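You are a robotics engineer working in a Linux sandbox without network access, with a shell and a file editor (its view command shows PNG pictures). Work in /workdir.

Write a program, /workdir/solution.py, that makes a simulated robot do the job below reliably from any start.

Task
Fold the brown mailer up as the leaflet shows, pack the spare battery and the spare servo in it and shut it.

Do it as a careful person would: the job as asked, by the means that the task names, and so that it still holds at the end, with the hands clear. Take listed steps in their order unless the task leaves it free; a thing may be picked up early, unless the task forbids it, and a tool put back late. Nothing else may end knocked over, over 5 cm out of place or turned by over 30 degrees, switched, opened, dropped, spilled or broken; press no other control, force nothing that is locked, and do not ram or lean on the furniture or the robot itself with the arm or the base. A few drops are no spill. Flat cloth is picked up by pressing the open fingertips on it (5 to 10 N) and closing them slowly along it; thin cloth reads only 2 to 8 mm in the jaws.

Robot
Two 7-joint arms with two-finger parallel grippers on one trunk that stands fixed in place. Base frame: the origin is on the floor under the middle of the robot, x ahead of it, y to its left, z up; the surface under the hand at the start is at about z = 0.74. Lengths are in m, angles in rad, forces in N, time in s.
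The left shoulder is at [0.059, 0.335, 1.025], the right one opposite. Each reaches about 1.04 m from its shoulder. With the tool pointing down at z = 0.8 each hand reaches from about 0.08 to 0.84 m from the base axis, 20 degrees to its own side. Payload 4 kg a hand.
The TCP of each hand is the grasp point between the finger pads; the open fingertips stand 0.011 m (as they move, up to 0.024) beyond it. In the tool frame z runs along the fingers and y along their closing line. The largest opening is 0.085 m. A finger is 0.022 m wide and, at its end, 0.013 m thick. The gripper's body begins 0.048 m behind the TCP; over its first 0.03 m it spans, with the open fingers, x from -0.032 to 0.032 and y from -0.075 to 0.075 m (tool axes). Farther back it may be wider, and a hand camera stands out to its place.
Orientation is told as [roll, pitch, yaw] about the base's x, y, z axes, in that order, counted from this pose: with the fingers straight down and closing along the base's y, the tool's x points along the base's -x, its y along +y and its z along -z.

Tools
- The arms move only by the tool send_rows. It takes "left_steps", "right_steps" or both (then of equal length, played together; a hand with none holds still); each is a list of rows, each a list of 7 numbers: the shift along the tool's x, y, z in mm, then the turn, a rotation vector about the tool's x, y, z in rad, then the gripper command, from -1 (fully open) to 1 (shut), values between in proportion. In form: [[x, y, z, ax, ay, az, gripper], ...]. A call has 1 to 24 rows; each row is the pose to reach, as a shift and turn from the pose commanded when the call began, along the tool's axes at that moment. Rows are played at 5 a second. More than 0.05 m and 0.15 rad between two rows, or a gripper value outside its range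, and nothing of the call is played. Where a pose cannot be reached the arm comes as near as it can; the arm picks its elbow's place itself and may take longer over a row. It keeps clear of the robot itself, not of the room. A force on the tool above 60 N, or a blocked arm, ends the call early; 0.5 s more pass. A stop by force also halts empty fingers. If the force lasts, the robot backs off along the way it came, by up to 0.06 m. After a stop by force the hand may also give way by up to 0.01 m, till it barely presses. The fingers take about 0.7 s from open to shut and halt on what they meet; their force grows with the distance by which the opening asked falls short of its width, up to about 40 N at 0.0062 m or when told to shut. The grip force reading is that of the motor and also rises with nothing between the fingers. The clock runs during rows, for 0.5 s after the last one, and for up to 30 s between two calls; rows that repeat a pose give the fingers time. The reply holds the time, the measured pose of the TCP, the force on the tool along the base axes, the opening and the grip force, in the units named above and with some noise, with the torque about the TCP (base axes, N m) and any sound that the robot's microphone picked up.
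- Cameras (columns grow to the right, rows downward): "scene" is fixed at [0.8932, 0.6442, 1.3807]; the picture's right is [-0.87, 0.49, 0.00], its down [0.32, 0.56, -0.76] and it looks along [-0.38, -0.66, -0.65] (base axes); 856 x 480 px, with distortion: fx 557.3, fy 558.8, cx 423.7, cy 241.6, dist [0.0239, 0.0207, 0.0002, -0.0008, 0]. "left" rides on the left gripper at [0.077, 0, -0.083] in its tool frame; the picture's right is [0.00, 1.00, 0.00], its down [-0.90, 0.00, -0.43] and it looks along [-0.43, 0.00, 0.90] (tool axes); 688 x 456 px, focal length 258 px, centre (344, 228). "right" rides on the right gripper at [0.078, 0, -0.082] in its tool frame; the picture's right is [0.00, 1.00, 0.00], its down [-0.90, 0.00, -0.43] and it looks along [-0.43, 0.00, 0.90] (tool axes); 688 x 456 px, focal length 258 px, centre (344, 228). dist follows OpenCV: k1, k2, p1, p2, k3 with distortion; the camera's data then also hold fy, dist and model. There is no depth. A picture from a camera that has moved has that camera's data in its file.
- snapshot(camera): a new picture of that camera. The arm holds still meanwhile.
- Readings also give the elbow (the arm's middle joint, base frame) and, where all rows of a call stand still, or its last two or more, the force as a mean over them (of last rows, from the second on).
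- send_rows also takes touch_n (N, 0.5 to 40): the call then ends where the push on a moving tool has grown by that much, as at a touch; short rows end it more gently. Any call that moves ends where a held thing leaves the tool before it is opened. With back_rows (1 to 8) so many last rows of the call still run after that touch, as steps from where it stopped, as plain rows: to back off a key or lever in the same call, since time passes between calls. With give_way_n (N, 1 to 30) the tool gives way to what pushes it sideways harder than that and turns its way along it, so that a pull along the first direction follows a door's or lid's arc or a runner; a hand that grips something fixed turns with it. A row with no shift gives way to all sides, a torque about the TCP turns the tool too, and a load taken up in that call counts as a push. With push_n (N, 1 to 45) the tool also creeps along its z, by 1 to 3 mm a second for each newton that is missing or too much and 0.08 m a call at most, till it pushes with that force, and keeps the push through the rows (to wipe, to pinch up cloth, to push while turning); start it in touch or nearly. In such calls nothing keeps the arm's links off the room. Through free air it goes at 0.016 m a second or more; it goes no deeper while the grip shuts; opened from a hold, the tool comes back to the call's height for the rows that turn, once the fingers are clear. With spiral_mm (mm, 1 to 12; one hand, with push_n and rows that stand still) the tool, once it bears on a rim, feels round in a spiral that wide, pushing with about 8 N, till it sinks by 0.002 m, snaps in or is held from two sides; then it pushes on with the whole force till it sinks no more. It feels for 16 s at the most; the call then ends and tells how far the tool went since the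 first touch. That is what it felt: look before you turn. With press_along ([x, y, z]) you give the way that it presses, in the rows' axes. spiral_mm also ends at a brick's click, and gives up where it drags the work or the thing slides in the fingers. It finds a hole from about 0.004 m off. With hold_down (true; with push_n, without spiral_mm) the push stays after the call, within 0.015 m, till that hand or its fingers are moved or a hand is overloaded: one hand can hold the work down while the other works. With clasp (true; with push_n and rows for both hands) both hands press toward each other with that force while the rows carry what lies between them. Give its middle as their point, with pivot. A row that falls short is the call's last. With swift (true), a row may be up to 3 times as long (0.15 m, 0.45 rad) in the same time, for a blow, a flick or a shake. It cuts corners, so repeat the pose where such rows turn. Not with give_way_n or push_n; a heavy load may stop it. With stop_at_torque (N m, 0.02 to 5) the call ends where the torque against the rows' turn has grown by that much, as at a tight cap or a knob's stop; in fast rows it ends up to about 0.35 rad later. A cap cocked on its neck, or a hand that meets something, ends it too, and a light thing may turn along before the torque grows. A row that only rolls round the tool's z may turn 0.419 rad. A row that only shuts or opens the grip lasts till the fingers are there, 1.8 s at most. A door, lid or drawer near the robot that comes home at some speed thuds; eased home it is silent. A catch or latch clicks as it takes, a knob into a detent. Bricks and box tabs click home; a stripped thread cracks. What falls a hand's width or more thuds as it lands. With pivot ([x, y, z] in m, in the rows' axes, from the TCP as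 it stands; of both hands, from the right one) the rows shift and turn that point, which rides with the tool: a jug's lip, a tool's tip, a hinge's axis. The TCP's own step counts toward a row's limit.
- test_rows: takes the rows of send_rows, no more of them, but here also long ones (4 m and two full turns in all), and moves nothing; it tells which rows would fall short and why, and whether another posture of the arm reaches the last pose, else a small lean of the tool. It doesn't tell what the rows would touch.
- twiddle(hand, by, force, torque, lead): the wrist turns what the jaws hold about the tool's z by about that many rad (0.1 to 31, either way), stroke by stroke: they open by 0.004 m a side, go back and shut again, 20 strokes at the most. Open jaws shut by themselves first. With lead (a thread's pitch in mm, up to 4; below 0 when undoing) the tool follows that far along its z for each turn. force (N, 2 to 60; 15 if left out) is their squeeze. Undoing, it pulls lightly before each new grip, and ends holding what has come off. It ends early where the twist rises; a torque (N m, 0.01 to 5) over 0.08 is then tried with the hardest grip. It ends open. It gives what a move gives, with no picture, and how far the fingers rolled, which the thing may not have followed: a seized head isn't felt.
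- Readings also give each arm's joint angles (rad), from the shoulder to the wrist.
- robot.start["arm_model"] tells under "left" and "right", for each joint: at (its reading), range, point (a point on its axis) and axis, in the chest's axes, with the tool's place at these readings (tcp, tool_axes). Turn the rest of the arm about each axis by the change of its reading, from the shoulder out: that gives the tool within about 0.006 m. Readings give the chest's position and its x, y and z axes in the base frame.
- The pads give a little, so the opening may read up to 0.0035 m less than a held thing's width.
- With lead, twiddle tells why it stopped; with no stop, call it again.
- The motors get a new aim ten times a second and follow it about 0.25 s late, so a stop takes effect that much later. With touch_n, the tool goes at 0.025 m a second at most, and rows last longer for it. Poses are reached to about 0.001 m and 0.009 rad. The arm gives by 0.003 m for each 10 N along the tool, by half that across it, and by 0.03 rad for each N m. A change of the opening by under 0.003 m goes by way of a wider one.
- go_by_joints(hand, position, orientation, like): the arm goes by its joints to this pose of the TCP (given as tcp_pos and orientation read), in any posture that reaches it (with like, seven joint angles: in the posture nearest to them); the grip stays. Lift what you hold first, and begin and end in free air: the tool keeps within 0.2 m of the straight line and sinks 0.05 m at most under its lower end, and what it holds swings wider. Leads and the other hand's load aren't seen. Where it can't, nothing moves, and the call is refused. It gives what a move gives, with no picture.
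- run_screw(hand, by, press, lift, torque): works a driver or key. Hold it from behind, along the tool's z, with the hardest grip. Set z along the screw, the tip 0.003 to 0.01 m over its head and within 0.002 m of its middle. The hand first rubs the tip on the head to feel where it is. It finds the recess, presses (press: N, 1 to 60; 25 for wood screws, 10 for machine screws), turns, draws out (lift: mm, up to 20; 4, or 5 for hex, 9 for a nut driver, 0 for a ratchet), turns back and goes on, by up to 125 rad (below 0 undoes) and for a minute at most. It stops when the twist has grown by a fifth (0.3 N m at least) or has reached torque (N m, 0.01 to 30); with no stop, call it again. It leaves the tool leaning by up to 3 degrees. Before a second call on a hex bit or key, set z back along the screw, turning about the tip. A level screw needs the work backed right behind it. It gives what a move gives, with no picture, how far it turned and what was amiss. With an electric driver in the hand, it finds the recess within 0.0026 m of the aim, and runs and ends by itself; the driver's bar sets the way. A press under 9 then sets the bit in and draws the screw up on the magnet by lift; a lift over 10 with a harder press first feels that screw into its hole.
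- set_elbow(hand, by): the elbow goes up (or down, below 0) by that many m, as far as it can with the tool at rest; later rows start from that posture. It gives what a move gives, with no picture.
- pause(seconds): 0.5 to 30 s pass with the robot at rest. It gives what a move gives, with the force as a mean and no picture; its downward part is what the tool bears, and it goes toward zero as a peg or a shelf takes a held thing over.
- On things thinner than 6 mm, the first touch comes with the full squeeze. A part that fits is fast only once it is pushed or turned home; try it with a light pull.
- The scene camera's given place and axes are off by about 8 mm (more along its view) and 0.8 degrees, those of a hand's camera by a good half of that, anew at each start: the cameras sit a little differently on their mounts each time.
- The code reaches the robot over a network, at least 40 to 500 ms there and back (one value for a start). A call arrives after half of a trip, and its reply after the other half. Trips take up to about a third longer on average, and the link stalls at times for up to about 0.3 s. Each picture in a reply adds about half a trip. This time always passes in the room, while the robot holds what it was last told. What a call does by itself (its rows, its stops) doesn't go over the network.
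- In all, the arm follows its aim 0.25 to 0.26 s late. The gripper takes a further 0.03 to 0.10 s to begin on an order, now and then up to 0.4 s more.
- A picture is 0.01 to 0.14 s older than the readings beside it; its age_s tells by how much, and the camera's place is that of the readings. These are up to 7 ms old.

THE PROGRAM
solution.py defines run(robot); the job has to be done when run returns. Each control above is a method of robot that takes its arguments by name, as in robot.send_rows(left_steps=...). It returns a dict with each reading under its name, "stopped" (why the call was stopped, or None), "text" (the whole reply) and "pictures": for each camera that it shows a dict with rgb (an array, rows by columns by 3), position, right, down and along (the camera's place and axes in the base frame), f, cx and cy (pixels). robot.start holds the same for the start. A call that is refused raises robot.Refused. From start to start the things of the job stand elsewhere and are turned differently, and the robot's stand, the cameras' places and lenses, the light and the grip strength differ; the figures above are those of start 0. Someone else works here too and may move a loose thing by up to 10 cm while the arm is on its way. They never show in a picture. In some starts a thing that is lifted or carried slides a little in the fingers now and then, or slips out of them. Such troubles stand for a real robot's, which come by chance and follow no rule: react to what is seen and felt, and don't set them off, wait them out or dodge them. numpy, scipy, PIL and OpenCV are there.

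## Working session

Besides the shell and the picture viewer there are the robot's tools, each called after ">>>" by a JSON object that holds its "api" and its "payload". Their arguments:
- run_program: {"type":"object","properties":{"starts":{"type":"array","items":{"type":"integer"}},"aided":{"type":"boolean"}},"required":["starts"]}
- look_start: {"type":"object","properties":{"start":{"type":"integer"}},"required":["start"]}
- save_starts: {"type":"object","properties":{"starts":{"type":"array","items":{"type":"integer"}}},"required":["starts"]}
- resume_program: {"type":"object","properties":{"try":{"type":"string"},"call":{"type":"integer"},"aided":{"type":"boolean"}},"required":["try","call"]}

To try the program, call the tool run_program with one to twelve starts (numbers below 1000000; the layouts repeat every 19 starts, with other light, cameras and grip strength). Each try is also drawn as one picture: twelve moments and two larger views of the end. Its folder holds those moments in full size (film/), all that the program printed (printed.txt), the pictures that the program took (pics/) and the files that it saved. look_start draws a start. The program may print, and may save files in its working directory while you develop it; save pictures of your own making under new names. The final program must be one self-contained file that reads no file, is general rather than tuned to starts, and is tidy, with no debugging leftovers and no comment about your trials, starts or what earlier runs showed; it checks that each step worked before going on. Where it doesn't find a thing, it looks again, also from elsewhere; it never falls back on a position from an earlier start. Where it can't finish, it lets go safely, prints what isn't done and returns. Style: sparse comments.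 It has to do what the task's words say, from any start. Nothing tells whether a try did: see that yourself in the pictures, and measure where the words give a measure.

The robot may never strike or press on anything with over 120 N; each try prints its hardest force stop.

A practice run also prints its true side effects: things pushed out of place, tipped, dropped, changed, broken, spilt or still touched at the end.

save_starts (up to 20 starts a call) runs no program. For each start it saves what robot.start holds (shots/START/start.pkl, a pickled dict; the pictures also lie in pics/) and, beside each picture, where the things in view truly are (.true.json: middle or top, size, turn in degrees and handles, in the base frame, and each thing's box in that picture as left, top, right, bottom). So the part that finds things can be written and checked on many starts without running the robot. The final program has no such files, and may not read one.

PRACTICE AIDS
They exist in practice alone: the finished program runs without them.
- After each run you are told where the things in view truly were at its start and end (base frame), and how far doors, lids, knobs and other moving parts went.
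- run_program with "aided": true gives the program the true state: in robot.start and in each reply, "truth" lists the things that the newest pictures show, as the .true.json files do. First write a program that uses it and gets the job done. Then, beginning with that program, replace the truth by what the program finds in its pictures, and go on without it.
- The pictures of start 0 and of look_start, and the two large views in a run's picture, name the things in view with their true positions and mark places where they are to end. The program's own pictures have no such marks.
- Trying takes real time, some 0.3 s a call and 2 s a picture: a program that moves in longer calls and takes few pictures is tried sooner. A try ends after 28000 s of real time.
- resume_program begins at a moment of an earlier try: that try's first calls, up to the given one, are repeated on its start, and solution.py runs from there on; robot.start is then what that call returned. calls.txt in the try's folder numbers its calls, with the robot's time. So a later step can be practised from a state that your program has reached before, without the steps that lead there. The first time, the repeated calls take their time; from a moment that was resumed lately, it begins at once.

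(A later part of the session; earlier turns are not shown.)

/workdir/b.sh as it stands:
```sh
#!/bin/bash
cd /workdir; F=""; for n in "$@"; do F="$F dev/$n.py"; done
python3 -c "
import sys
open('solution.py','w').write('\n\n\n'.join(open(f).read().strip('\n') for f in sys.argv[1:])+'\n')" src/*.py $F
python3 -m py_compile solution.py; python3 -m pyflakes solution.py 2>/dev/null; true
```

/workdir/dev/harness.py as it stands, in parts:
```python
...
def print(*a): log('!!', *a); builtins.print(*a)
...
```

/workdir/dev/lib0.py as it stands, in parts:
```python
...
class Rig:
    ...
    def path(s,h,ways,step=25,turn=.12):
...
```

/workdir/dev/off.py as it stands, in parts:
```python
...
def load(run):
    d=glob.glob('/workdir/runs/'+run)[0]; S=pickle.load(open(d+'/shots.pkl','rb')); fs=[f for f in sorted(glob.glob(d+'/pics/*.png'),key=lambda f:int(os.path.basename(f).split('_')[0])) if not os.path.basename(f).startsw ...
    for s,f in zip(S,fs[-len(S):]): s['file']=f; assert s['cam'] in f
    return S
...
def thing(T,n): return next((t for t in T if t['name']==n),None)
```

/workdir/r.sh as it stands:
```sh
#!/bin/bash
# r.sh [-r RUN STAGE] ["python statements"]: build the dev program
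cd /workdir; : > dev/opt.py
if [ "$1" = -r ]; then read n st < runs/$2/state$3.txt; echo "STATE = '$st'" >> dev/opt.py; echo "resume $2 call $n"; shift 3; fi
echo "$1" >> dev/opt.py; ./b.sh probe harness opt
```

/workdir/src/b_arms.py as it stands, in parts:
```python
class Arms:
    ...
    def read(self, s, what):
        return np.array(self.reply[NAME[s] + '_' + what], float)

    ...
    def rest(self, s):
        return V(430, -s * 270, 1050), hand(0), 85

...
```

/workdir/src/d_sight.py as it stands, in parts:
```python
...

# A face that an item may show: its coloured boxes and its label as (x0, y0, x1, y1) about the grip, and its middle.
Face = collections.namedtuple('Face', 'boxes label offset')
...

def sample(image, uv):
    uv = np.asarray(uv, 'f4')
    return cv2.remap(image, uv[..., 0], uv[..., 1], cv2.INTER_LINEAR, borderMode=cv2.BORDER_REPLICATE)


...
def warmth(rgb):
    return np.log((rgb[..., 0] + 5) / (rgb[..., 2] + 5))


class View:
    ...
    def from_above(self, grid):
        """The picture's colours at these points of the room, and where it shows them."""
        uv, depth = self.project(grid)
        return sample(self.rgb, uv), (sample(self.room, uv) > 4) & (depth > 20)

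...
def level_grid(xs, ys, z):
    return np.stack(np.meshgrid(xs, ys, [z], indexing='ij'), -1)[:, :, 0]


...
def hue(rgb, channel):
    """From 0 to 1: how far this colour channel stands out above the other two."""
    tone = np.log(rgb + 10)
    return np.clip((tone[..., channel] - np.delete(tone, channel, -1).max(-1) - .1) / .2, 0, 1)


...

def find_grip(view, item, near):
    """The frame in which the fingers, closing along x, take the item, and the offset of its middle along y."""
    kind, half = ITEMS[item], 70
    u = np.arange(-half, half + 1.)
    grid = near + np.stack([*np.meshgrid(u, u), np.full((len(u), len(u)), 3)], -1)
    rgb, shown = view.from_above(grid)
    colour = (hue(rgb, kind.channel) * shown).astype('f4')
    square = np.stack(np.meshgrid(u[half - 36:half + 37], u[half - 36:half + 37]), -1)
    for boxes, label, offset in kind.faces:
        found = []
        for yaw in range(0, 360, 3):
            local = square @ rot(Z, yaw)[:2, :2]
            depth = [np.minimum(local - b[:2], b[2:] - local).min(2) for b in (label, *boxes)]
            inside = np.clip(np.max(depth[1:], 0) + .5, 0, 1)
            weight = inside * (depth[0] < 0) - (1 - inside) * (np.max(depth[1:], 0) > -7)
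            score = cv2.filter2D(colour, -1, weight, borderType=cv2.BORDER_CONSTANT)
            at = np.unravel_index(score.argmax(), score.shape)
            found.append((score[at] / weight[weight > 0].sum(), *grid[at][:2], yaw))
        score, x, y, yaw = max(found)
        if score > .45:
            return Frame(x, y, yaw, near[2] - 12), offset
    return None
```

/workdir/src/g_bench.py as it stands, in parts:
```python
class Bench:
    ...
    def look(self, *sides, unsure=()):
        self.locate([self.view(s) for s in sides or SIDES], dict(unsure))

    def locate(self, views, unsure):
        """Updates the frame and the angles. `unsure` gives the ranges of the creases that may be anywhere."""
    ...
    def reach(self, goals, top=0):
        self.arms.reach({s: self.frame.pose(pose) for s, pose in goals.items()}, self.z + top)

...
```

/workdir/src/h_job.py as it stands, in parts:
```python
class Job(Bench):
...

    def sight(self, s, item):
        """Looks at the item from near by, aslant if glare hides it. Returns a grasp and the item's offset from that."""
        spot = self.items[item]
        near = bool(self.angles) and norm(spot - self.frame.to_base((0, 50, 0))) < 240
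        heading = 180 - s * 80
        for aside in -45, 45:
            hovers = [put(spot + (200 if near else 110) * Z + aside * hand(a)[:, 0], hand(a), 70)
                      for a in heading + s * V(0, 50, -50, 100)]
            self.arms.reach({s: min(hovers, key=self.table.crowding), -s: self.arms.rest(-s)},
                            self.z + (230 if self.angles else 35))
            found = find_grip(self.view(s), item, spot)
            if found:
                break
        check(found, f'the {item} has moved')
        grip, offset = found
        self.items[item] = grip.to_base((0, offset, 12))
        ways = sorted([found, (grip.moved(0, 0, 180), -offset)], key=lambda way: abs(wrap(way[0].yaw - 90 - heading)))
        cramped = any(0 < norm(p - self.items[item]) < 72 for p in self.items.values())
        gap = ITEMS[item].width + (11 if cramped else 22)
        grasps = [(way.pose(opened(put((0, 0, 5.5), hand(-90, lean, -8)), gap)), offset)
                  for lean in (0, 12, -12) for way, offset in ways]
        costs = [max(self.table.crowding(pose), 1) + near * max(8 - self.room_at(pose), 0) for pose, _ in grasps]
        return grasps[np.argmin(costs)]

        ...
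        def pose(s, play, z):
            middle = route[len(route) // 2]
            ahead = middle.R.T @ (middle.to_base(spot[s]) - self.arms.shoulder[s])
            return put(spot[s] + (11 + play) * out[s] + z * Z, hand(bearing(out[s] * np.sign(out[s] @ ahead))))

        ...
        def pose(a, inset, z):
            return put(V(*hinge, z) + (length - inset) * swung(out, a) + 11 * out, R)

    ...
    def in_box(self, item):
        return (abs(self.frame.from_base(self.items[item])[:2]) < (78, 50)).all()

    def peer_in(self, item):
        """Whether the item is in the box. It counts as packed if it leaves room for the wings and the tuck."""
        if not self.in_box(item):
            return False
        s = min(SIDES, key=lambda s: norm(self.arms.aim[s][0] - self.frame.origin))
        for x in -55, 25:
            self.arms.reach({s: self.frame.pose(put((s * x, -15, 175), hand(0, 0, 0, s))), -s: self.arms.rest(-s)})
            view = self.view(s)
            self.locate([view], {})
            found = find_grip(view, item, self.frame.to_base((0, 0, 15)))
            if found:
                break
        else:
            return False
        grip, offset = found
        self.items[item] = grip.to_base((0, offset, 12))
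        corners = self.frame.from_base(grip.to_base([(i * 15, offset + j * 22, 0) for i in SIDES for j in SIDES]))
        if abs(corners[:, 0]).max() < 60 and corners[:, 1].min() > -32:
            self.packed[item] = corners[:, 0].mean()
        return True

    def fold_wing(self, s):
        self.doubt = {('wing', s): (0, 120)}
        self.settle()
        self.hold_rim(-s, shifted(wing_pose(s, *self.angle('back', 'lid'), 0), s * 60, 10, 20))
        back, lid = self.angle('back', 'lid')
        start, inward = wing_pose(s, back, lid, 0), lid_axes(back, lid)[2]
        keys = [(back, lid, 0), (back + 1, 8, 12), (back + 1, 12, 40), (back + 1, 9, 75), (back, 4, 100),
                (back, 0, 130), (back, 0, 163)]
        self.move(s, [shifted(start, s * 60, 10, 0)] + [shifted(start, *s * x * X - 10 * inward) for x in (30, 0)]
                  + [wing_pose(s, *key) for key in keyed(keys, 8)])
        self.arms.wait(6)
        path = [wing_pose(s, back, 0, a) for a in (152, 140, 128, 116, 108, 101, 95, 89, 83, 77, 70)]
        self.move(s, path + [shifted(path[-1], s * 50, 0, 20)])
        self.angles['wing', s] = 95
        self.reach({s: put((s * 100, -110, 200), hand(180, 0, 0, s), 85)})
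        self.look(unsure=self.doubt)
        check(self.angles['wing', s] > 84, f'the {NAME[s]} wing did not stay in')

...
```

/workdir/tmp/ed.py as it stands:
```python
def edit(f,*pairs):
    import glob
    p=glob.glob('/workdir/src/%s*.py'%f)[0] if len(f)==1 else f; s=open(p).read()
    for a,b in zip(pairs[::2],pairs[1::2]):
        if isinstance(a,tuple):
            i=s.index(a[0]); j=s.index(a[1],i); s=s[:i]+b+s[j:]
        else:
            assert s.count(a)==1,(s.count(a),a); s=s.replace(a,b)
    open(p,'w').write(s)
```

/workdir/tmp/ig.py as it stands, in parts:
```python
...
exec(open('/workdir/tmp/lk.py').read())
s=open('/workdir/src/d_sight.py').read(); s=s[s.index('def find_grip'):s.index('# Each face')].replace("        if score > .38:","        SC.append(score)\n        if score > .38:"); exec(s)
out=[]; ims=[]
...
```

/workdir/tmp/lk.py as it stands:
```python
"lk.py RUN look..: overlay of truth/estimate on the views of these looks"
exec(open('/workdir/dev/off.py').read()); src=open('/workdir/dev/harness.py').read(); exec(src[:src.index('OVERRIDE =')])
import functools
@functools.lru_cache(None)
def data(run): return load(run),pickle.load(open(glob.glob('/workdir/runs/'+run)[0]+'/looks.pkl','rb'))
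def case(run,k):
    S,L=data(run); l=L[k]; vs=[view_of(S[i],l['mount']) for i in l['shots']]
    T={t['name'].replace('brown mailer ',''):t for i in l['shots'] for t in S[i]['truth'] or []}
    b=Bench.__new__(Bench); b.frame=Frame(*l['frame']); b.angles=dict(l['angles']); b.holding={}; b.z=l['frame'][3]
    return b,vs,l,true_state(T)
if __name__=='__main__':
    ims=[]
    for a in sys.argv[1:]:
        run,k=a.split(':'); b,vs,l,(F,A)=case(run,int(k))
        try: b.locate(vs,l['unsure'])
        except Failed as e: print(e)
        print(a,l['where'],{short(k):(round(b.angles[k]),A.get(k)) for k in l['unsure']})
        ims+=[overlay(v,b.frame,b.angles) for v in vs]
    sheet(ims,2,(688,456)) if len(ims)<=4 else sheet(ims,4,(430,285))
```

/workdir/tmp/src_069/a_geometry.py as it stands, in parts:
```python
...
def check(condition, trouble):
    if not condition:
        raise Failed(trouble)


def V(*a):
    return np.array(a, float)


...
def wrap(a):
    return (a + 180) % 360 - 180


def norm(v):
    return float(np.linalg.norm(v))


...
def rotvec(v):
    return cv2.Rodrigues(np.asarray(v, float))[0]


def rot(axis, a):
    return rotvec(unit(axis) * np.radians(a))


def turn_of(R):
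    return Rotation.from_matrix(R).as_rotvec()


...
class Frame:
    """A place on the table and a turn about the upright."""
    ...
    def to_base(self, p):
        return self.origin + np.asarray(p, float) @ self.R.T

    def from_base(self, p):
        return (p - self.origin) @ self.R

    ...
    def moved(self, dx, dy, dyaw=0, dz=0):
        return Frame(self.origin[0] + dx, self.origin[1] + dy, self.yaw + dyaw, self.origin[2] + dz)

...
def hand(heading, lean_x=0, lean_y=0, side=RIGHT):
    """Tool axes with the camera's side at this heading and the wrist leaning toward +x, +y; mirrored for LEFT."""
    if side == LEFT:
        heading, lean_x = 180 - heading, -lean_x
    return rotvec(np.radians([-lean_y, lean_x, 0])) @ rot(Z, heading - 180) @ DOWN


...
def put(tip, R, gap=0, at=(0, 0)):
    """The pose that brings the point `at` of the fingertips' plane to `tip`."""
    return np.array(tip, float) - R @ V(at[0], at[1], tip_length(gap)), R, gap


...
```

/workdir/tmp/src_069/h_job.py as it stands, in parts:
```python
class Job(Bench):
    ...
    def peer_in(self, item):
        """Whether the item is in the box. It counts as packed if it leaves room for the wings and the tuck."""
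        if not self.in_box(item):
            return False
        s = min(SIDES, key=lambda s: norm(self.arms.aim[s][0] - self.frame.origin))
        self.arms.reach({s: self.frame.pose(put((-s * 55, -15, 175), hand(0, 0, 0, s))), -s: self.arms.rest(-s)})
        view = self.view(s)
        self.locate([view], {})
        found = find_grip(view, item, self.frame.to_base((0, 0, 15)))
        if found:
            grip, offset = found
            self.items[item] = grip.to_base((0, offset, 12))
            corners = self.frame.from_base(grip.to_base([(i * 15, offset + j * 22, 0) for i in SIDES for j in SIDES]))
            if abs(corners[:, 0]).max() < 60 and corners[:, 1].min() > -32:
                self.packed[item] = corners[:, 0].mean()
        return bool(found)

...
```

View /workdir/tmp/a.png

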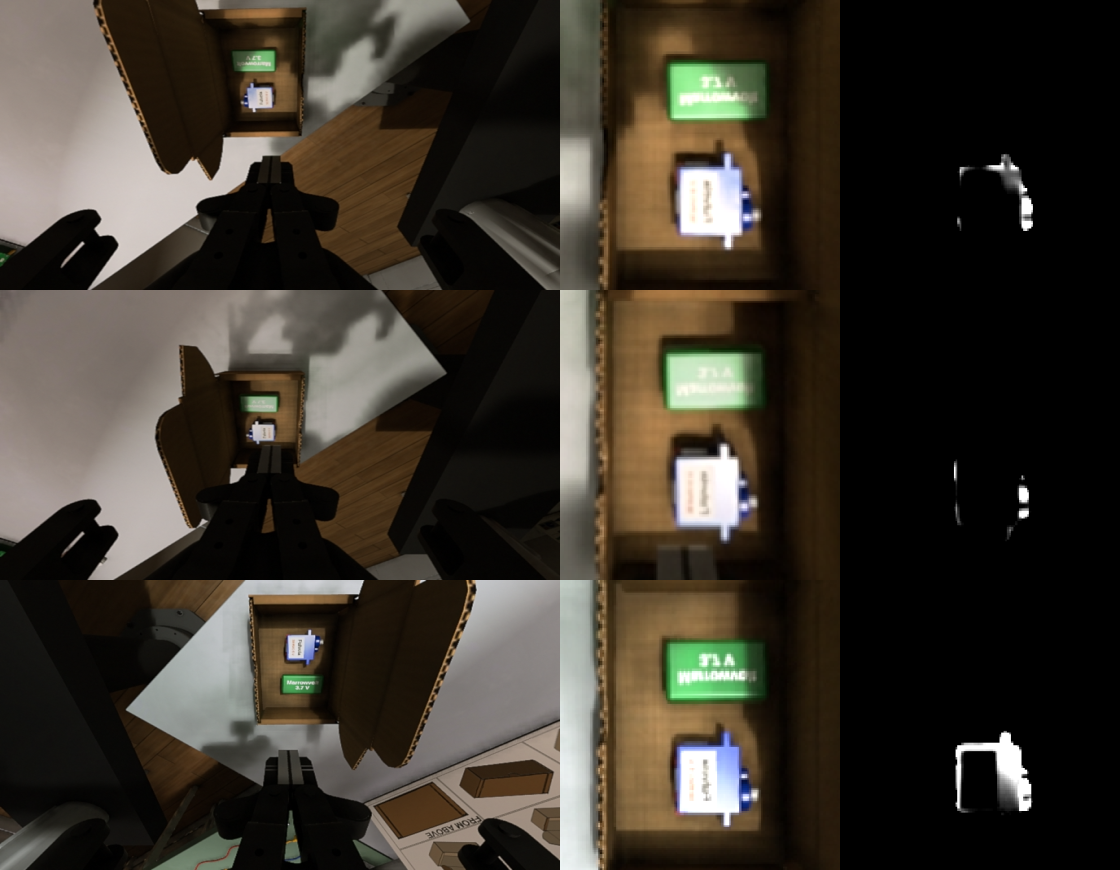

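```bash
cd /workdir/tmp; python3 - <<'E'
from ed import edit
s=open('/workdir/src/d_sight.py').read()
s=s[:s.index('def find_grip')]+'''def find_grip(view, item, near, boxed):
    """How well the item is seen, the frame in which fingers closing along x take it, and its middle's y in that."""
    kind, half = ITEMS[item], 70
    u = np.arange(-half, half + 1.)
    grid = near + np.stack([*np.meshgrid(u, u), np.full((len(u), len(u)), 3)], -1)
    rgb, shown = view.from_above(grid)
    colour = hue(rgb, kind.channel)
    if boxed:
        # Glare may turn an item white, which still stands out against the card.
        pale = np.clip((.4 - abs(warmth(rgb))) / .2, 0, 1) * (1 - hue(rgb, 3 - kind.channel))
        colour = np.maximum(colour, pale)
    colour = (colour * shown).astype('f4')
    square = np.stack(np.meshgrid(u[half - 36:half + 37], u[half - 36:half + 37]), -1)
    found = []
    for (boxes, label, offset, trust), yaw in itertools.product(kind.faces, range(0, 360, 3)):
        local = square @ rot(Z, yaw)[:2, :2]
        depth = [np.minimum(local - b[:2], b[2:] - local).min(2) for b in (label, *boxes)]
        inside = np.clip(np.max(depth[1:], 0) + .5, 0, 1)
        weight = inside * (depth[0] < 0) - (1 - inside) * (np.max(depth[1:], 0) > -7)
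        score = cv2.filter2D(colour, -1, weight, borderType=cv2.BORDER_CONSTANT)
        at = np.unravel_index(score.argmax(), score.shape)
        found.append((trust * score[at] / weight[weight > 0].sum(), *grid[at][:2], yaw, offset))
    score, x, y, yaw, offset = max(found)
    return score, Frame(x, y, yaw, near[2] - 12), offset
'''
open('/workdir/src/d_sight.py','w').write(s)
edit('d',("# A face that an item may show","def sample"),
'''# A face of an item: its coloured boxes and label as (x0, y0, x1, y1) about the grip, its middle and how telling it is.
Face = collections.namedtuple('Face', 'boxes label offset trust')
Item = collections.namedtuple('Item', 'channel width faces')
ITEMS = {'battery': Item(1, 30, [Face([(-15, -26, 15, 26)], (-7, -21, 7, 21), 0, 1),
                                 Face([(-8, -26, 8, 26)], (0, 0, 0, 0), 0, .57)]),
         'servo': Item(2, 33, [Face([(-16.5, -9.5, 16.5, 21.5), (-22.5, 14.5, 22.5, 18), (-8, 21, 8, 26)],
                                    (-14, -10, 14, 11), 8, 1),
                               Face([(-8.5, -17, 8.5, 17)], (0, 0, 0, 0), 0, .57)])}


''')
edit('h',("    def sight(self, s, item):","        cramped = any("),
'''    def sight(self, s, item):
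        """Looks at the item from near by, and aslant if glare hides it. Returns a grasp and the item's offset."""
        spot, heading, looks = self.items[item], 180 - s * 80, []
        near = bool(self.angles) and norm(spot - self.frame.to_base((0, 50, 0))) < 240
        for turn, aside in (0, -45), (180, 45), (0, 45):
            hovers = [put(spot + (200 if near else 110) * Z + aside * hand(a)[:, 0], hand(a), 70)
                      for a in heading + turn + s * V(0, 50, -50, 100)]
            self.arms.reach({s: min(hovers, key=self.table.crowding), -s: self.arms.rest(-s)},
                            self.z + (230 if self.angles else 35))
            looks.append(find_grip(self.view(s), item, spot, self.in_box(item)))
            score, grip, offset = max(looks, key=lambda look: look[0])
            if not .1 < score < .58:
                break
        check(score > .38, f'the {item} has moved')
        self.items[item] = grip.to_base((0, offset, 12))
        ways = sorted([(grip, offset), (grip.moved(0, 0, 180), -offset)],
                      key=lambda way: abs(wrap(way[0].yaw - 90 - heading)))
''',
("        for x in -55, 25:","        self.items[item] = grip.to_base((0, offset, 12))\n        corners"),
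"""        self.arms.reach({s: self.frame.pose(put((-s * 55, -15, 175), hand(0, 0, 0, s))), -s: self.arms.rest(-s)})
        view = self.view(s)
        self.locate([view], {})
        score, grip, offset = find_grip(view, item, self.frame.to_base((0, 0, 15)), True)
        if score < .38:
            return False
""")
E
cat > gs.py <<'E'
exec(open('/workdir/tmp/lk.py').read().split("if __name__")[0])
for d in sorted(sum((glob.glob('/workdir/runs/'+g) for g in sys.argv[1:]),[])):
    run=os.path.basename(d); S,L=data(run); out=[]
    for k,l in enumerate(L):
        if not l['where'].startswith('peer'): continue
        b,vs,l,(F,A)=case(run,k); s=S[l['shots'][0]]
        for item in ITEMS:
            t=thing(s['truth'],'spare '+item); sc,g,off=find_grip(vs[0],item,b.frame.to_base((0,0,15)),True)
            if t and abs(b.frame.from_base(V(*t['centre'])*1000)[:2]).max()<70:
                c=V(*t['centre'])*1000; out.append('%s%.2f/%.0f/%.0f'%(item[0],sc,norm((g.to_base((0,off,0))-c)[:2]),(g.yaw-t['yaw']+45)%90-45))
            else: out.append('[no %s %.2f]'%(item[0],sc))
    print(run[-3:],' '.join(out),flush=True)
E
(python3 gs.py '075_*' > o1.txt &  python3 gs.py '073_*' '069_start8*' > o2.txt; wait); cat o1.txt o2.txt
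```

```text
190 b0.99/0/0 [no s 0.45] b0.98/0/1 s0.56/1/-2
191 b0.96/1/-1 [no s 0.45] b0.96/1/-1 s0.63/1/3
192 b0.95/1/-1 [no s 0.46] b0.93/1/0 s0.68/1/-2
193 
194 b0.97/1/2 [no s 0.43] b0.96/1/2 s0.59/1/1
195 
196 b0.98/1/-1 [no s 0.42] b0.97/2/-1 s0.67/1/2
197 b0.97/1/-2 [no s 0.43] b0.99/1/-2 s0.50/2/3
198 b0.95/0/2 [no s 0.45] b0.94/0/2 s0.66/1/0
199 b0.98/1/1 [no s 0.44] b0.98/1/1 s0.50/2/3 b0.98/1/1 s0.60/57/-9 b0.98/1/1 s0.51/2/3 b0.98/2/1 s0.58/56/-12 b0.98/1/1 s0.50/2/3
200 b0.96/0/-1 [no s 0.46] b0.96/1/-1 s0.56/3/-2
201 b0.96/1/-1 [no s 0.44] b0.98/1/-1 s0.65/2/3
t80 b0.99/1/0 [no s 0.42] b0.96/2/2 s0.46/1/5
t81 b0.98/1/1 [no s 0.42] b0.97/0/2 s0.53/2/1
t82 b0.98/1/-2 [no s 0.42] b0.98/1/-2 s0.62/0/4
t83 b0.94/1/-1 [no s 0.46] b0.95/1/-1 s0.60/1/3
t84 b0.94/0/2 [no s 0.45] b0.89/1/4 s0.60/2/-1
t85 
t86 b0.96/0/1 [no s 0.44] b0.96/0/2 s0.60/2/0
t87 b0.98/0/-1 [no s 0.42] b0.97/1/-1 s0.51/2/3
100 b0.97/0/1 [no s 0.44] b0.98/1/1 s0.66/2/-1
102 b0.97/0/1 [no s 0.43] b0.99/1/-2 s0.44/73/1
104 b0.99/1/1 [no s 0.46] b0.98/2/1 s0.48/2/3 b0.99/1/1 s0.50/2/3 b0.98/0/1 s0.45/108/0
t88 b0.98/1/-1 [no s 0.45] b0.99/1/-1 s0.58/2/3
```

```bash
cd /workdir/tmp; python3 - <<'E'
from ed import edit
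edit('d',"def find_grip(view, item, near, boxed):","def find_grip(view, item, near):",
("    colour = hue(rgb, kind.channel)\n    if boxed","    square = np.stack"),"    colour = (hue(rgb, kind.channel) * shown).astype('f4')\n")
open('/workdir/src/d_sight.py','a').write('''

def find_packed(view, item, frame):
    """The points of the box's floor that the item covers. Glare may turn it white."""
    grid, channel = level_grid(np.arange(-66., 67, 2), np.arange(-42., 43, 2), 14), ITEMS[item].channel
    rgb, shown = view.from_above(frame.to_base(grid))
    white = (warmth(rgb) < .35) & (rgb[..., 2] > 2 * np.median(rgb[..., 2])) & (hue(rgb, 3 - channel) == 0)
    covered = (shown & (white | (hue(rgb, channel) > .2))).astype('u1')
    count, patch = cv2.connectedComponents(cv2.morphologyEx(covered, cv2.MORPH_OPEN, np.ones((3, 3))))
    return max((grid[patch == k] for k in range(1, count)), key=len, default=[])
''')
edit('h',"item, spot, self.in_box(item)))","item, spot))",
("        score, grip, offset = find_grip(view, item, self.frame.to_base((0, 0, 15)), True)","    def fold_wing"),
"""        points = find_packed(view, item, self.frame)
        if len(points) < 100:
            return False
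        self.items[item] = self.frame.to_base(points.mean(0))
        if abs(points[:, 0]).max() < 60 and points[:, 1].min() > -32:
            self.packed[item] = points[:, 0].mean()
        return True

""")
s=open('gs.py').read()
s=s.replace("sc,g,off=find_grip(vs[0],item,b.frame.to_base((0,0,15)),True)","P=find_packed(vs[0],item,b.frame)")
s=s.replace("out.append('%s%.2f/%.0f/%.0f'%(item[0],sc,norm((g.to_base((0,off,0))-c)[:2]),(g.yaw-t['yaw']+45)%90-45))","out.append('%s%d/%.0f/%.0f/%.0f'%(item[0],len(P),norm((b.frame.to_base(P.mean(0))-c)[:2]),abs(P[:,0]).max(),P[:,1].min()))")
s=s.replace("'[no %s %.2f]'%(item[0],sc)","'[no %s %d]'%(item[0],len(P))"); open('gs.py','w').write(s)
E
(python3 gs.py '075_*' > o1.txt &  python3 gs.py '073_*' '069_start*' > o2.txt; wait); cat o1.txt o2.txt
```

```text
190 b425/1/42/-18 [no s 0] b416/1/42/-16 s302/1/40/-10
191 b390/0/42/-16 [no s 0] b380/1/40/-16 s265/1/42/-8
192 b379/0/40/-16 [no s 0] b359/1/42/-14 s182/6/44/-10
193 
194 b387/0/38/-18 [no s 0] b391/1/40/-18 s276/2/44/-14
195 
196 b410/3/42/-14 [no s 0] b401/2/42/-14 s129/10/42/10
197 b386/1/40/-18 [no s 0] b388/1/40/-16 s311/1/48/-16
198 b347/2/42/-16 [no s 0] b359/2/42/-16 s180/7/42/-12
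199 b408/1/42/-18 [no s 0] b390/1/42/-16 s328/1/50/-12 b411/0/42/-18 s321/3/48/-12 b375/0/40/-16 s338/1/50/-12 b385/1/42/-18 s324/1/46/-12 b417/1/42/-18 s313/2/42/-12
200 b392/1/40/-18 [no s 0] b393/0/40/-18 s232/2/46/-12
201 b381/1/40/-16 [no s 0] b389/0/42/-16 s221/4/42/-14
t76 
t77 b383/2/38/-20 [no s 0] b377/2/38/-20 s240/2/44/-12
t78 b385/0/40/-16 [no s 9] b379/1/40/-16 s194/6/46/-10
t79 b406/1/40/-18 [no s 0] b392/1/42/-18 s255/2/46/-8
t80 b388/1/40/-16 [no s 0] b403/1/44/-14 s332/1/46/-12
t81 b412/1/40/-16 [no s 0] b397/1/40/-16 s299/2/42/-8
t82 b388/1/40/-18 [no s 0] b416/2/46/-16 s224/5/42/-14
t83 b386/2/42/-16 [no s 0] b384/2/42/-16 s288/1/42/-10
t84 b376/1/44/-18 [no s 18] b372/1/46/-16 s202/5/46/-12
t85 
t86 b371/0/40/-16 [no s 0] b388/0/42/-16 s243/1/44/-10
t87 b397/0/40/-18 [no s 0] b418/1/42/-18 s320/1/46/-14
100 b389/1/42/-18 [no s 0] b387/0/44/-18 s147/8/44/10
102 b405/1/42/-16 [no s 0] b412/1/42/-16 s337/1/46/-16
104 b405/0/42/-18 [no s 0] b380/1/40/-16 s338/2/46/-10 b378/1/40/-16 s333/2/46/-8 b403/1/42/-16 s335/1/46/-8
t88 b388/0/40/-16 [no s 0] b416/0/42/-16 s236/3/44/-14
```

```bash
cd /workdir/tmp; python3 - <<'E'
from ed import edit
edit('d',"    white = (warmth(rgb) < .35) & (rgb[..., 2] > 2 * np.median(rgb[..., 2])) & (hue(rgb, 3 - channel) == 0)\n",
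"    card = np.median(rgb, (0, 1))\n    white = (warmth(rgb) < .6 * warmth(card)) & (rgb[..., 2] > 2 * card[2]) & (hue(rgb, 3 - channel) == 0)\n")
E
(python3 gs.py '075_*' > o1.txt &  python3 gs.py '073_*' '069_start*' > o2.txt; wait); cat o1.txt o2.txt | grep -oE ' s[0-9]+/[0-9]+|no s [0-9]+' | tr '\n' ' '
cat > kf.py <<'E'
exec(open('/workdir/dev/off.py').read())
np.set_printoptions(precision=2)
D={f:pickle.load(open(f,'rb')) for f in sorted(glob.glob('/workdir/runs/07[5-9]_*/raw.pkl'))}
def run(raw,kp,kr,kq,sync,sp=.8,sr=.0025,kt=0):
    S=np.diag([sp]*3+[sr]*3)**2; st={}; res=[]
    for kind,s,a0,a1,m,f,w in raw:
        Sm=S*max(1,norm(f)-1)**2
        if kind=='sync' or s not in st: st[s]=(a1,m[:2],Sm,m[0]) if kind=='sync' else (a1,a1[:2],S,a1[0]); continue
        prev,(p,R),P,last=st[s]
        p,R=p+R@prev[1].T@(a0[0]-prev[0]),R@prev[1].T@a0[1]
        e=np.r_[m[0]-p,turn_of(m[1]@R.T)]; d=p-last; t=norm(turn_of(prev[1].T@a0[1]))
        if norm(f)<2.5 and norm(e[:3])<8: res.append(np.r_[e[:3],P[0,0]<1.5])
        if norm(e[:3])>sync: st[s]=(a1,m[:2],Sm,m[0]); continue
        if norm(d)>25:
            L=np.eye(6); L[:3,3:]=np.cross(np.eye(3),d).T
            P=L@P@L.T+np.diag([(kp*norm(d))**2+(kt*t)**2+kq**2]*3+[(kr*t)**2+1e-8]*3); K=P@np.linalg.inv(P+Sm); x=K@e
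            p,R,P,last=p+x[:3],rotvec(x[3:])@R,P-K@P,p
        st[s]=(a1,(p,R),P,last)
    return np.array(res)
for cfg in [(0,0,0,5),(0,0,0,8),(.002,0,0,8),(.004,0,0,8),(.008,0,0,8),(0,.002,0,8),(.002,.002,0,8),(0,0,.3,8),(0,0,.8,8),(0,0,3,8),(0,0,0,8,.8,.0025,.3),(0,0,0,8,.8,.0025,.8),(0,0,0,8,.8,.005),(0,0,0,8,.8,.01),(0,0,0,0)]:
    r=[run(raw,*cfg) for raw in D.values()]
    print(cfg,'all %.3f'%np.sqrt((np.vstack(r)[:,:3]**2).mean()),np.array([np.sqrt((x[:,:3]**2).mean()) for x in r]))
E
echo; python3 kf.py
```

```text
no s 0  s299/1 no s 0  s265/1 no s 0  s230/3 no s 0  s273/2 no s 0  s233/1 no s 0  s305/1 no s 0  s243/3 no s 0  s328/1  s321/3  s338/1  s324/1  s313/2 no s 0  s240/2 no s 0  s239/3 no s 0  s277/2 no s 9  s222/4 no s 0  s252/2 no s 0  s326/1 no s 0  s298/2 no s 0  s230/4 no s 0  s332/2 no s 18  s303/1 no s 0  s248/1 no s 0  s318/1 no s 0  s266/1 no s 0  s337/1 no s 0  s338/2  s332/2  s334/1 no s 0  s236/3 
(0, 0, 0, 5) all 1.122 [1.37 0.77 0.97 0.85 1.4  1.36 1.47 1.02 0.67 1.09 1.41 1.06]
(0, 0, 0, 8) all 1.117 [1.37 0.77 0.97 0.85 1.4  1.36 1.47 1.02 0.67 1.09 1.37 1.06]
(0.002, 0, 0, 8) all 1.122 [1.36 0.77 0.98 0.86 1.41 1.36 1.48 1.03 0.67 1.1  1.36 1.05]
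(0.004, 0, 0, 8) all 1.145 [1.38 0.78 1.01 0.89 1.44 1.39 1.51 1.06 0.68 1.13 1.38 1.06]
(0.008, 0, 0, 8) all 1.186 [1.41 0.81 1.06 0.93 1.47 1.44 1.57 1.12 0.71 1.18 1.43 1.09]
(0, 0.002, 0, 8) all 1.128 [1.38 0.78 0.99 0.87 1.43 1.35 1.48 1.04 0.68 1.11 1.37 1.06]
(0.002, 0.002, 0, 8) all 1.132 [1.37 0.78 1.   0.88 1.43 1.36 1.49 1.05 0.68 1.11 1.37 1.05]
(0, 0, 0.3, 8) all 1.114 [1.36 0.77 0.98 0.84 1.4  1.36 1.47 1.03 0.67 1.09 1.36 1.03]
(0, 0, 0.8, 8) all 1.157 [1.39 0.79 1.04 0.88 1.43 1.42 1.53 1.1  0.7  1.14 1.4  1.07]
(0, 0, 3, 8) all 1.256 [1.48 0.85 1.15 0.95 1.51 1.56 1.67 1.22 0.76 1.23 1.54 1.18]
(0, 0, 0, 8, 0.8, 0.0025, 0.3) all 1.124 [1.37 0.78 0.98 0.86 1.41 1.37 1.48 1.03 0.68 1.11 1.37 1.05]
(0, 0, 0, 8, 0.8, 0.0025, 0.8) all 1.158 [1.4  0.8  1.02 0.9  1.43 1.41 1.53 1.07 0.71 1.14 1.4  1.08]
(0, 0, 0, 8, 0.8, 0.005) all 1.119 [1.37 0.76 0.97 0.85 1.4  1.36 1.48 1.02 0.66 1.1  1.37 1.07]
(0, 0, 0, 8, 0.8, 0.01) all 1.140 [1.38 0.77 0.98 0.87 1.42 1.38 1.52 1.04 0.66 1.12 1.41 1.1 ]
(0, 0, 0, 0) all 1.295 [1.51 0.86 1.19 1.   1.54 1.61 1.71 1.28 0.77 1.27 1.6  1.21]
```

```bash
cd /workdir/tmp; python3 - <<'E'
from ed import edit
edit('b',"if norm(true_p - p) > 5:","if norm(true_p - p) > 7:")
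E
cd ..
./r.sh "OVERRIDE=False"; awk 'length>120' src/*.py; grep -n "find_grip\|find_packed" tmp/fake.py dev/harness.py; python3 tmp/fake.py 069_start83 2>&1 | tail -3
```

```text
tmp/fake.py:37:def find_grip(view,item,near): return Frame(*job.items[item][:2],job.frame.yaw+(0 if job.in_box(item) else 127),740),0
raising the front wall: not enough values to unpack (expected 3, got 2)
raising the front wall: not enough values to unpack (expected 3, got 2)
069_start83 left 16 rows 496.5 cpu 17
```

```bash
cd /workdir; sed -i 's/^def find_grip(view,item,near): return Frame/def find_packed(view,item,frame): return frame.from_base(job.items[item])+np.zeros((200,3))\ndef find_grip(view,item,near): return rng_score(),Frame/' tmp/fake.py; sed -i '0,/^def find_packed/s//def rng_score(): return [.5,.9][np.random.rand()<.5]\ndef find_packed/' tmp/fake.py; python3 tmp/fake.py 069_start83 2>&1 | tail -3; python3 tmp/fake.py 075_start199 2>&1 | tail -3;  python3 tmp/fake.py 075_start195 .03 2 2>&1 | tail -3; cp -r src tmp/src_076
```

```text
  pick battery [ 531.2 -227.6  769.3] heading 127 crowding 0.0
  pick servo [436.8 331.6 769.3] heading -53 crowding 0.0
069_start83 left 0 rows 3614.5 cpu 22
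  pick battery [610.7 270.1 769.3] heading -53 crowding 0.0
  pick servo [ 521.3 -290.1  769.3] heading 127 crowding 0.1
075_start199 left 0 rows 4004.5 cpu 27
packing the servo: a finger came down on the servo
  pick servo [ 348.6 -233.6  768.7] heading -53 crowding 0.6
075_start195 left 0 rows 4791.5 cpu 42
```

>>> {"api": "run_program", "payload": {"starts": [193,195,199,202,203,204,205,206,207,208,212,214], "aided": true}}

```text
start 193: the program ran to its end; ended at 1072 s after 468 calls; force stops 0; side effects: none; picture: runs/076_start193/film.png
truly, at the start (base frame, m): brown mailer middle [0.369, 0.219, 0.741], turned -114.0 degrees; spare battery middle [0.471, 0.016, 0.748], turned -103.0 degrees; brown mailer inside top [0.372, 0.218, 0.743], turned -114.0 degrees; spare servo middle [0.285, -0.054, 0.749], turned -134.0 degrees; brown mailer right inner wall middle [0.302, 0.07, 0.741], turned to -0.0 degrees (shut 90.0, open 0.0); brown mailer right back ear middle [0.395, 0.104, 0.741], turned to 0.0 degrees (shut 90.0, open 0.0); brown mailer right wall top middle [0.314, 0.096, 0.741], turned to -0.0 degrees (shut 90.0, open 0.0); brown mailer right lid wing middle [0.466, 0.082, 0.741], turned to 0.0 degrees (shut 90.0, open 0.0); brown mailer left inner wall middle [0.435, 0.369, 0.741], turned to -0.0 degrees (shut 90.0, open 0.0); brown mailer left wall top middle [0.424, 0.342, 0.741], turned to -0.0 degrees (shut 90.0, open 0.0); brown mailer right outer wall middle [0.326, 0.123, 0.741], turned to -0.0 degrees (shut 90.0, open 0.0); brown mailer left outer wall middle [0.411, 0.315, 0.741], turned to -0.0 degrees (shut 90.0, open 0.0); brown mailer left front ear middle [0.342, 0.335, 0.741], turned to -0.0 degrees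 (shut 90.0, open 0.0); plug-in relay middle [0.348, 0.617, 0.755], turned -97.0 degrees; brown mailer left back ear middle [0.473, 0.277, 0.741], turned to 0.0 degrees (shut 90.0, open 0.0); brown mailer right front ear middle [0.265, 0.162, 0.741], turned to -0.0 degrees (shut 90.0, open 0.0)
truly, at the end (base frame, m): brown mailer middle [0.467, 0.021, 0.741], turned -90.0 degrees; brown mailer left wall top middle [0.467, 0.096, 0.794], turned to 94.0 degrees (shut 90.0, open 0.0); brown mailer right wall top middle [0.467, -0.054, 0.794], turned to 93.8 degrees (shut 90.0, open 0.0); brown mailer left outer wall middle [0.466, 0.099, 0.768], turned to 89.5 degrees (shut 90.0, open 0.0); brown mailer right outer wall middle [0.467, -0.058, 0.768], turned to 89.5 degrees (shut 90.0, open 0.0); brown mailer left lid wing middle [0.468, 0.086, 0.774], turned to 96.5 degrees (shut 90.0, open 0.0); brown mailer left inner wall middle [0.467, 0.092, 0.768], turned to 85.2 degrees (shut 90.0, open 0.0); brown mailer right lid wing middle [0.468, -0.044, 0.774], turned to 96.1 degrees (shut 90.0, open 0.0); brown mailer right inner wall middle [0.467, -0.051, 0.768], turned to 85.4 degrees (shut 90.0, open 0.0); brown mailer lid middle [0.467, 0.021, 0.793], turned to 91.0 degrees (shut 90.0, open 0.0); brown mailer front wall middle [0.42, 0.02, 0.768], turned to 89.0 degrees (shut 90.0, open 0.0); brown mailer back wall middle [0.513, 0.021, 0.768], turned to 91.4 degrees (shut 90.0, open 0.0); mailer leaflet middle [0.676, 0.264, 0.873], turned -71.0 degrees; red plug middle [0.584, -0.303, 0.746], turned 0.0 degrees; yellow plug middle [0.643, -0.301, 0.746], turned 0.0 degrees; blue plug middle [0.703, -0.301, 0.746], turned 0.0 degrees
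truly, parts that move: brown mailer right inner wall turns from 90 (shut) to 0 (open) degrees: -0 at the start, -0 to 110 on the way, 85.4 at the end; brown mailer right back ear turns from 90 (shut) to 0 (open) degrees: 0 at the start, 0 to 154 on the way, 89.4 at the end; brown mailer right wall top turns from 90 (shut) to 0 (open) degrees: -0 at the start, -0.4 to 98.2 on the way, 93.8 at the end; brown mailer right lid wing turns from 90 (shut) to 0 (open) degrees: 0 at the start, 0 to 165.1 on the way, 96.1 at the end; brown mailer left inner wall turns from 90 (shut) to 0 (open) degrees: -0 at the start, -0 to 111.4 on the way, 85.2 at the end; brown mailer left wall top turns from 90 (shut) to 0 (open) degrees: -0 at the start, -0 to 94.9 on the way, 94 at the end; brown mailer right outer wall turns from 90 (shut) to 0 (open) degrees: -0 at the start, -4.1 to 90.5 on the way, 89.5 at the end; brown mailer left outer wall turns from 90 (shut) to 0 (open) degrees: -0 at the start, -0.2 to 90.8 on the way, 89.5 at the end
packing the battery: the battery was not gripped

start 195: the program ran to its end; ended at 1136 s after 423 calls; force stops 0; side effects: none; picture: runs/076_start195/film.png
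truly, at the start (base frame, m): brown mailer middle [0.46, 0.119, 0.741], turned 46.0 degrees; spare battery middle [0.513, -0.066, 0.748], turned -126.0 degrees; brown mailer inside top [0.457, 0.122, 0.743], turned 46.0 degrees; spare servo middle [0.374, -0.11, 0.749], turned -179.0 degrees; brown mailer right back ear middle [0.475, 0.237, 0.741], turned to 0.0 degrees (shut 90.0, open 0.0); brown mailer right outer wall middle [0.533, 0.194, 0.741], turned to -0.0 degrees (shut 90.0, open 0.0); brown mailer right wall top middle [0.554, 0.216, 0.741], turned to -0.0 degrees (shut 90.0, open 0.0); brown mailer right inner wall middle [0.574, 0.236, 0.741], turned to -0.0 degrees (shut 90.0, open 0.0); brown mailer right lid wing middle [0.416, 0.281, 0.741], turned to 0.0 degrees (shut 90.0, open 0.0); brown mailer left front ear middle [0.445, 0.001, 0.741], turned to -0.0 degrees (shut 90.0, open 0.0); brown mailer back wall middle [0.407, 0.17, 0.741], turned to -0.0 degrees (shut 90.0, open 0.0); brown mailer right front ear middle [0.577, 0.137, 0.741], turned to -0.0 degrees (shut 90.0, open 0.0); brown mailer lid middle [0.356, 0.22, 0.741], turned to -0.0 degrees (shut 90.0, open 0.0); red plug middle [0.684, -0.353, 0.746], turned 0.0 degrees; brown mailer front wall middle [0.512, 0.068, 0.741], turned to 0.0 degrees (shut 90.0, open 0.0); brown mailer left inner wall middle [0.345, 0.002, 0.741], turned to -0.0 degrees (shut 90.0, open 0.0)
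truly, at the end (base frame, m): brown mailer middle [0.463, 0.02, 0.741], turned -87.0 degrees; brown mailer left wall top middle [0.459, 0.095, 0.794], turned to 94.1 degrees (shut 90.0, open 0.0); brown mailer right wall top middle [0.468, -0.055, 0.794], turned to 93.7 degrees (shut 90.0, open 0.0); brown mailer left outer wall middle [0.459, 0.098, 0.768], turned to 89.5 degrees (shut 90.0, open 0.0); brown mailer right outer wall middle [0.468, -0.059, 0.768], turned to 89.5 degrees (shut 90.0, open 0.0); brown mailer left lid wing middle [0.461, 0.085, 0.774], turned to 95.6 degrees (shut 90.0, open 0.0); brown mailer left inner wall middle [0.459, 0.091, 0.768], turned to 85.2 degrees (shut 90.0, open 0.0); brown mailer right lid wing middle [0.468, -0.046, 0.774], turned to 94.9 degrees (shut 90.0, open 0.0); brown mailer right inner wall middle [0.468, -0.052, 0.768], turned to 85.5 degrees (shut 90.0, open 0.0); brown mailer lid middle [0.464, 0.02, 0.793], turned to 90.8 degrees (shut 90.0, open 0.0); brown mailer front wall middle [0.417, 0.017, 0.768], turned to 89.0 degrees (shut 90.0, open 0.0); brown mailer back wall middle [0.509, 0.022, 0.768], turned to 91.4 degrees (shut 90.0, open 0.0); red plug middle [0.684, -0.353, 0.746], turned 0.0 degrees; push-on knob middle [0.378, 0.567, 0.748], turned -94.0 degrees; plug-in relay middle [0.448, 0.567, 0.755], turned -97.0 degrees; yellow plug middle [0.743, -0.351, 0.746], turned 0.0 degrees
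truly, parts that move: brown mailer right back ear turns from 90 (shut) to 0 (open) degrees: 0 at the start, 0 to 152.2 on the way, 89.4 at the end; brown mailer right outer wall turns from 90 (shut) to 0 (open) degrees: -0 at the start, -1.9 to 90.6 on the way, 89.5 at the end; brown mailer right wall top turns from 90 (shut) to 0 (open) degrees: -0 at the start, -0.4 to 97.9 on the way, 93.7 at the end; brown mailer right inner wall turns from 90 (shut) to 0 (open) degrees: -0 at the start, -0 to 109.7 on the way, 85.5 at the end; brown mailer right lid wing turns from 90 (shut) to 0 (open) degrees: 0 at the start, 0 to 160.6 on the way, 94.9 at the end; brown mailer left front ear turns from 90 (shut) to 0 (open) degrees: -0 at the start, -21.7 to 168 on the way, 89.5 at the end; brown mailer back wall turns from 90 (shut) to 0 (open) degrees: -0 at the start, -0.1 to 133.8 on the way, 91.4 at the end; brown mailer right front ear turns from 90 (shut) to 0 (open) degrees: -0 at the start, -21.7 to 164.9 on the way, 89.4 at the end

start 199: the program ran to its end; ended at 1058 s after 440 calls; force stops 0; side effects: none; picture: runs/076_start199/film.png
truly, at the start (base frame, m): brown mailer middle [0.612, 0.101, 0.741], turned 156.0 degrees; spare battery middle [0.411, -0.047, 0.748], turned 98.0 degrees; brown mailer inside top [0.61, 0.097, 0.743], turned 156.0 degrees; spare servo middle [0.389, -0.161, 0.749], turned 123.0 degrees; brown mailer tuck flap middle [0.525, -0.093, 0.741], turned to -0.0 degrees (shut 90.0, open 0.0); brown mailer lid middle [0.553, -0.031, 0.741], turned to -0.0 degrees (shut 90.0, open 0.0); brown mailer left lid wing middle [0.631, -0.067, 0.741], turned to 0.0 degrees (shut 90.0, open 0.0); brown mailer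 right wall top middle [0.489, 0.156, 0.741], turned to -0.0 degrees (shut 90.0, open 0.0); brown mailer right outer wall middle [0.516, 0.144, 0.741], turned to -0.0 degrees (shut 90.0, open 0.0); brown mailer right front ear middle [0.555, 0.205, 0.741], turned to -0.0 degrees (shut 90.0, open 0.0); brown mailer right inner wall middle [0.463, 0.168, 0.741], turned to -0.0 degrees (shut 90.0, open 0.0); brown mailer right lid wing middle [0.474, 0.004, 0.741], turned to 0.0 degrees (shut 90.0, open 0.0); brown mailer right back ear middle [0.496, 0.074, 0.741], turned to 0.0 degrees (shut 90.0, open 0.0); brown mailer back wall middle [0.582, 0.034, 0.741], turned to -0.0 degrees (shut 90.0, open 0.0); brown mailer front wall middle [0.642, 0.167, 0.741], turned to 0.0 degrees (shut 90.0, open 0.0); brown mailer left back ear middle [0.669, -0.004, 0.741], turned to 0.0 degrees (shut 90.0, open 0.0)
truly, at the end (base frame, m): brown mailer middle [0.461, 0.022, 0.741], turned -89.0 degrees; brown mailer left wall top middle [0.459, 0.097, 0.794], turned to 94.0 degrees (shut 90.0, open 0.0); brown mailer right wall top middle [0.463, -0.053, 0.794], turned to 93.4 degrees (shut 90.0, open 0.0); brown mailer left outer wall middle [0.459, 0.101, 0.768], turned to 89.5 degrees (shut 90.0, open 0.0); brown mailer left lid wing middle [0.461, 0.087, 0.774], turned to 95.5 degrees (shut 90.0, open 0.0); brown mailer left inner wall middle [0.459, 0.093, 0.768], turned to 85.2 degrees (shut 90.0, open 0.0); brown mailer right outer wall middle [0.463, -0.056, 0.768], turned to 89.5 degrees (shut 90.0, open 0.0); brown mailer right lid wing middle [0.464, -0.044, 0.774], turned to 92.8 degrees (shut 90.0, open 0.0); brown mailer right inner wall middle [0.463, -0.049,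 0.768], turned to 85.8 degrees (shut 90.0, open 0.0); brown mailer lid middle [0.462, 0.022, 0.793], turned to 90.9 degrees (shut 90.0, open 0.0); brown mailer front wall middle [0.414, 0.021, 0.768], turned to 89.0 degrees (shut 90.0, open 0.0); brown mailer back wall middle [0.507, 0.023, 0.768], turned to 91.4 degrees (shut 90.0, open 0.0); red plug middle [0.446, -0.38, 0.746], turned -45.0 degrees; yellow plug middle [0.489, -0.42, 0.746], turned -45.0 degrees; blue plug middle [0.531, -0.463, 0.746], turned -45.0 degrees
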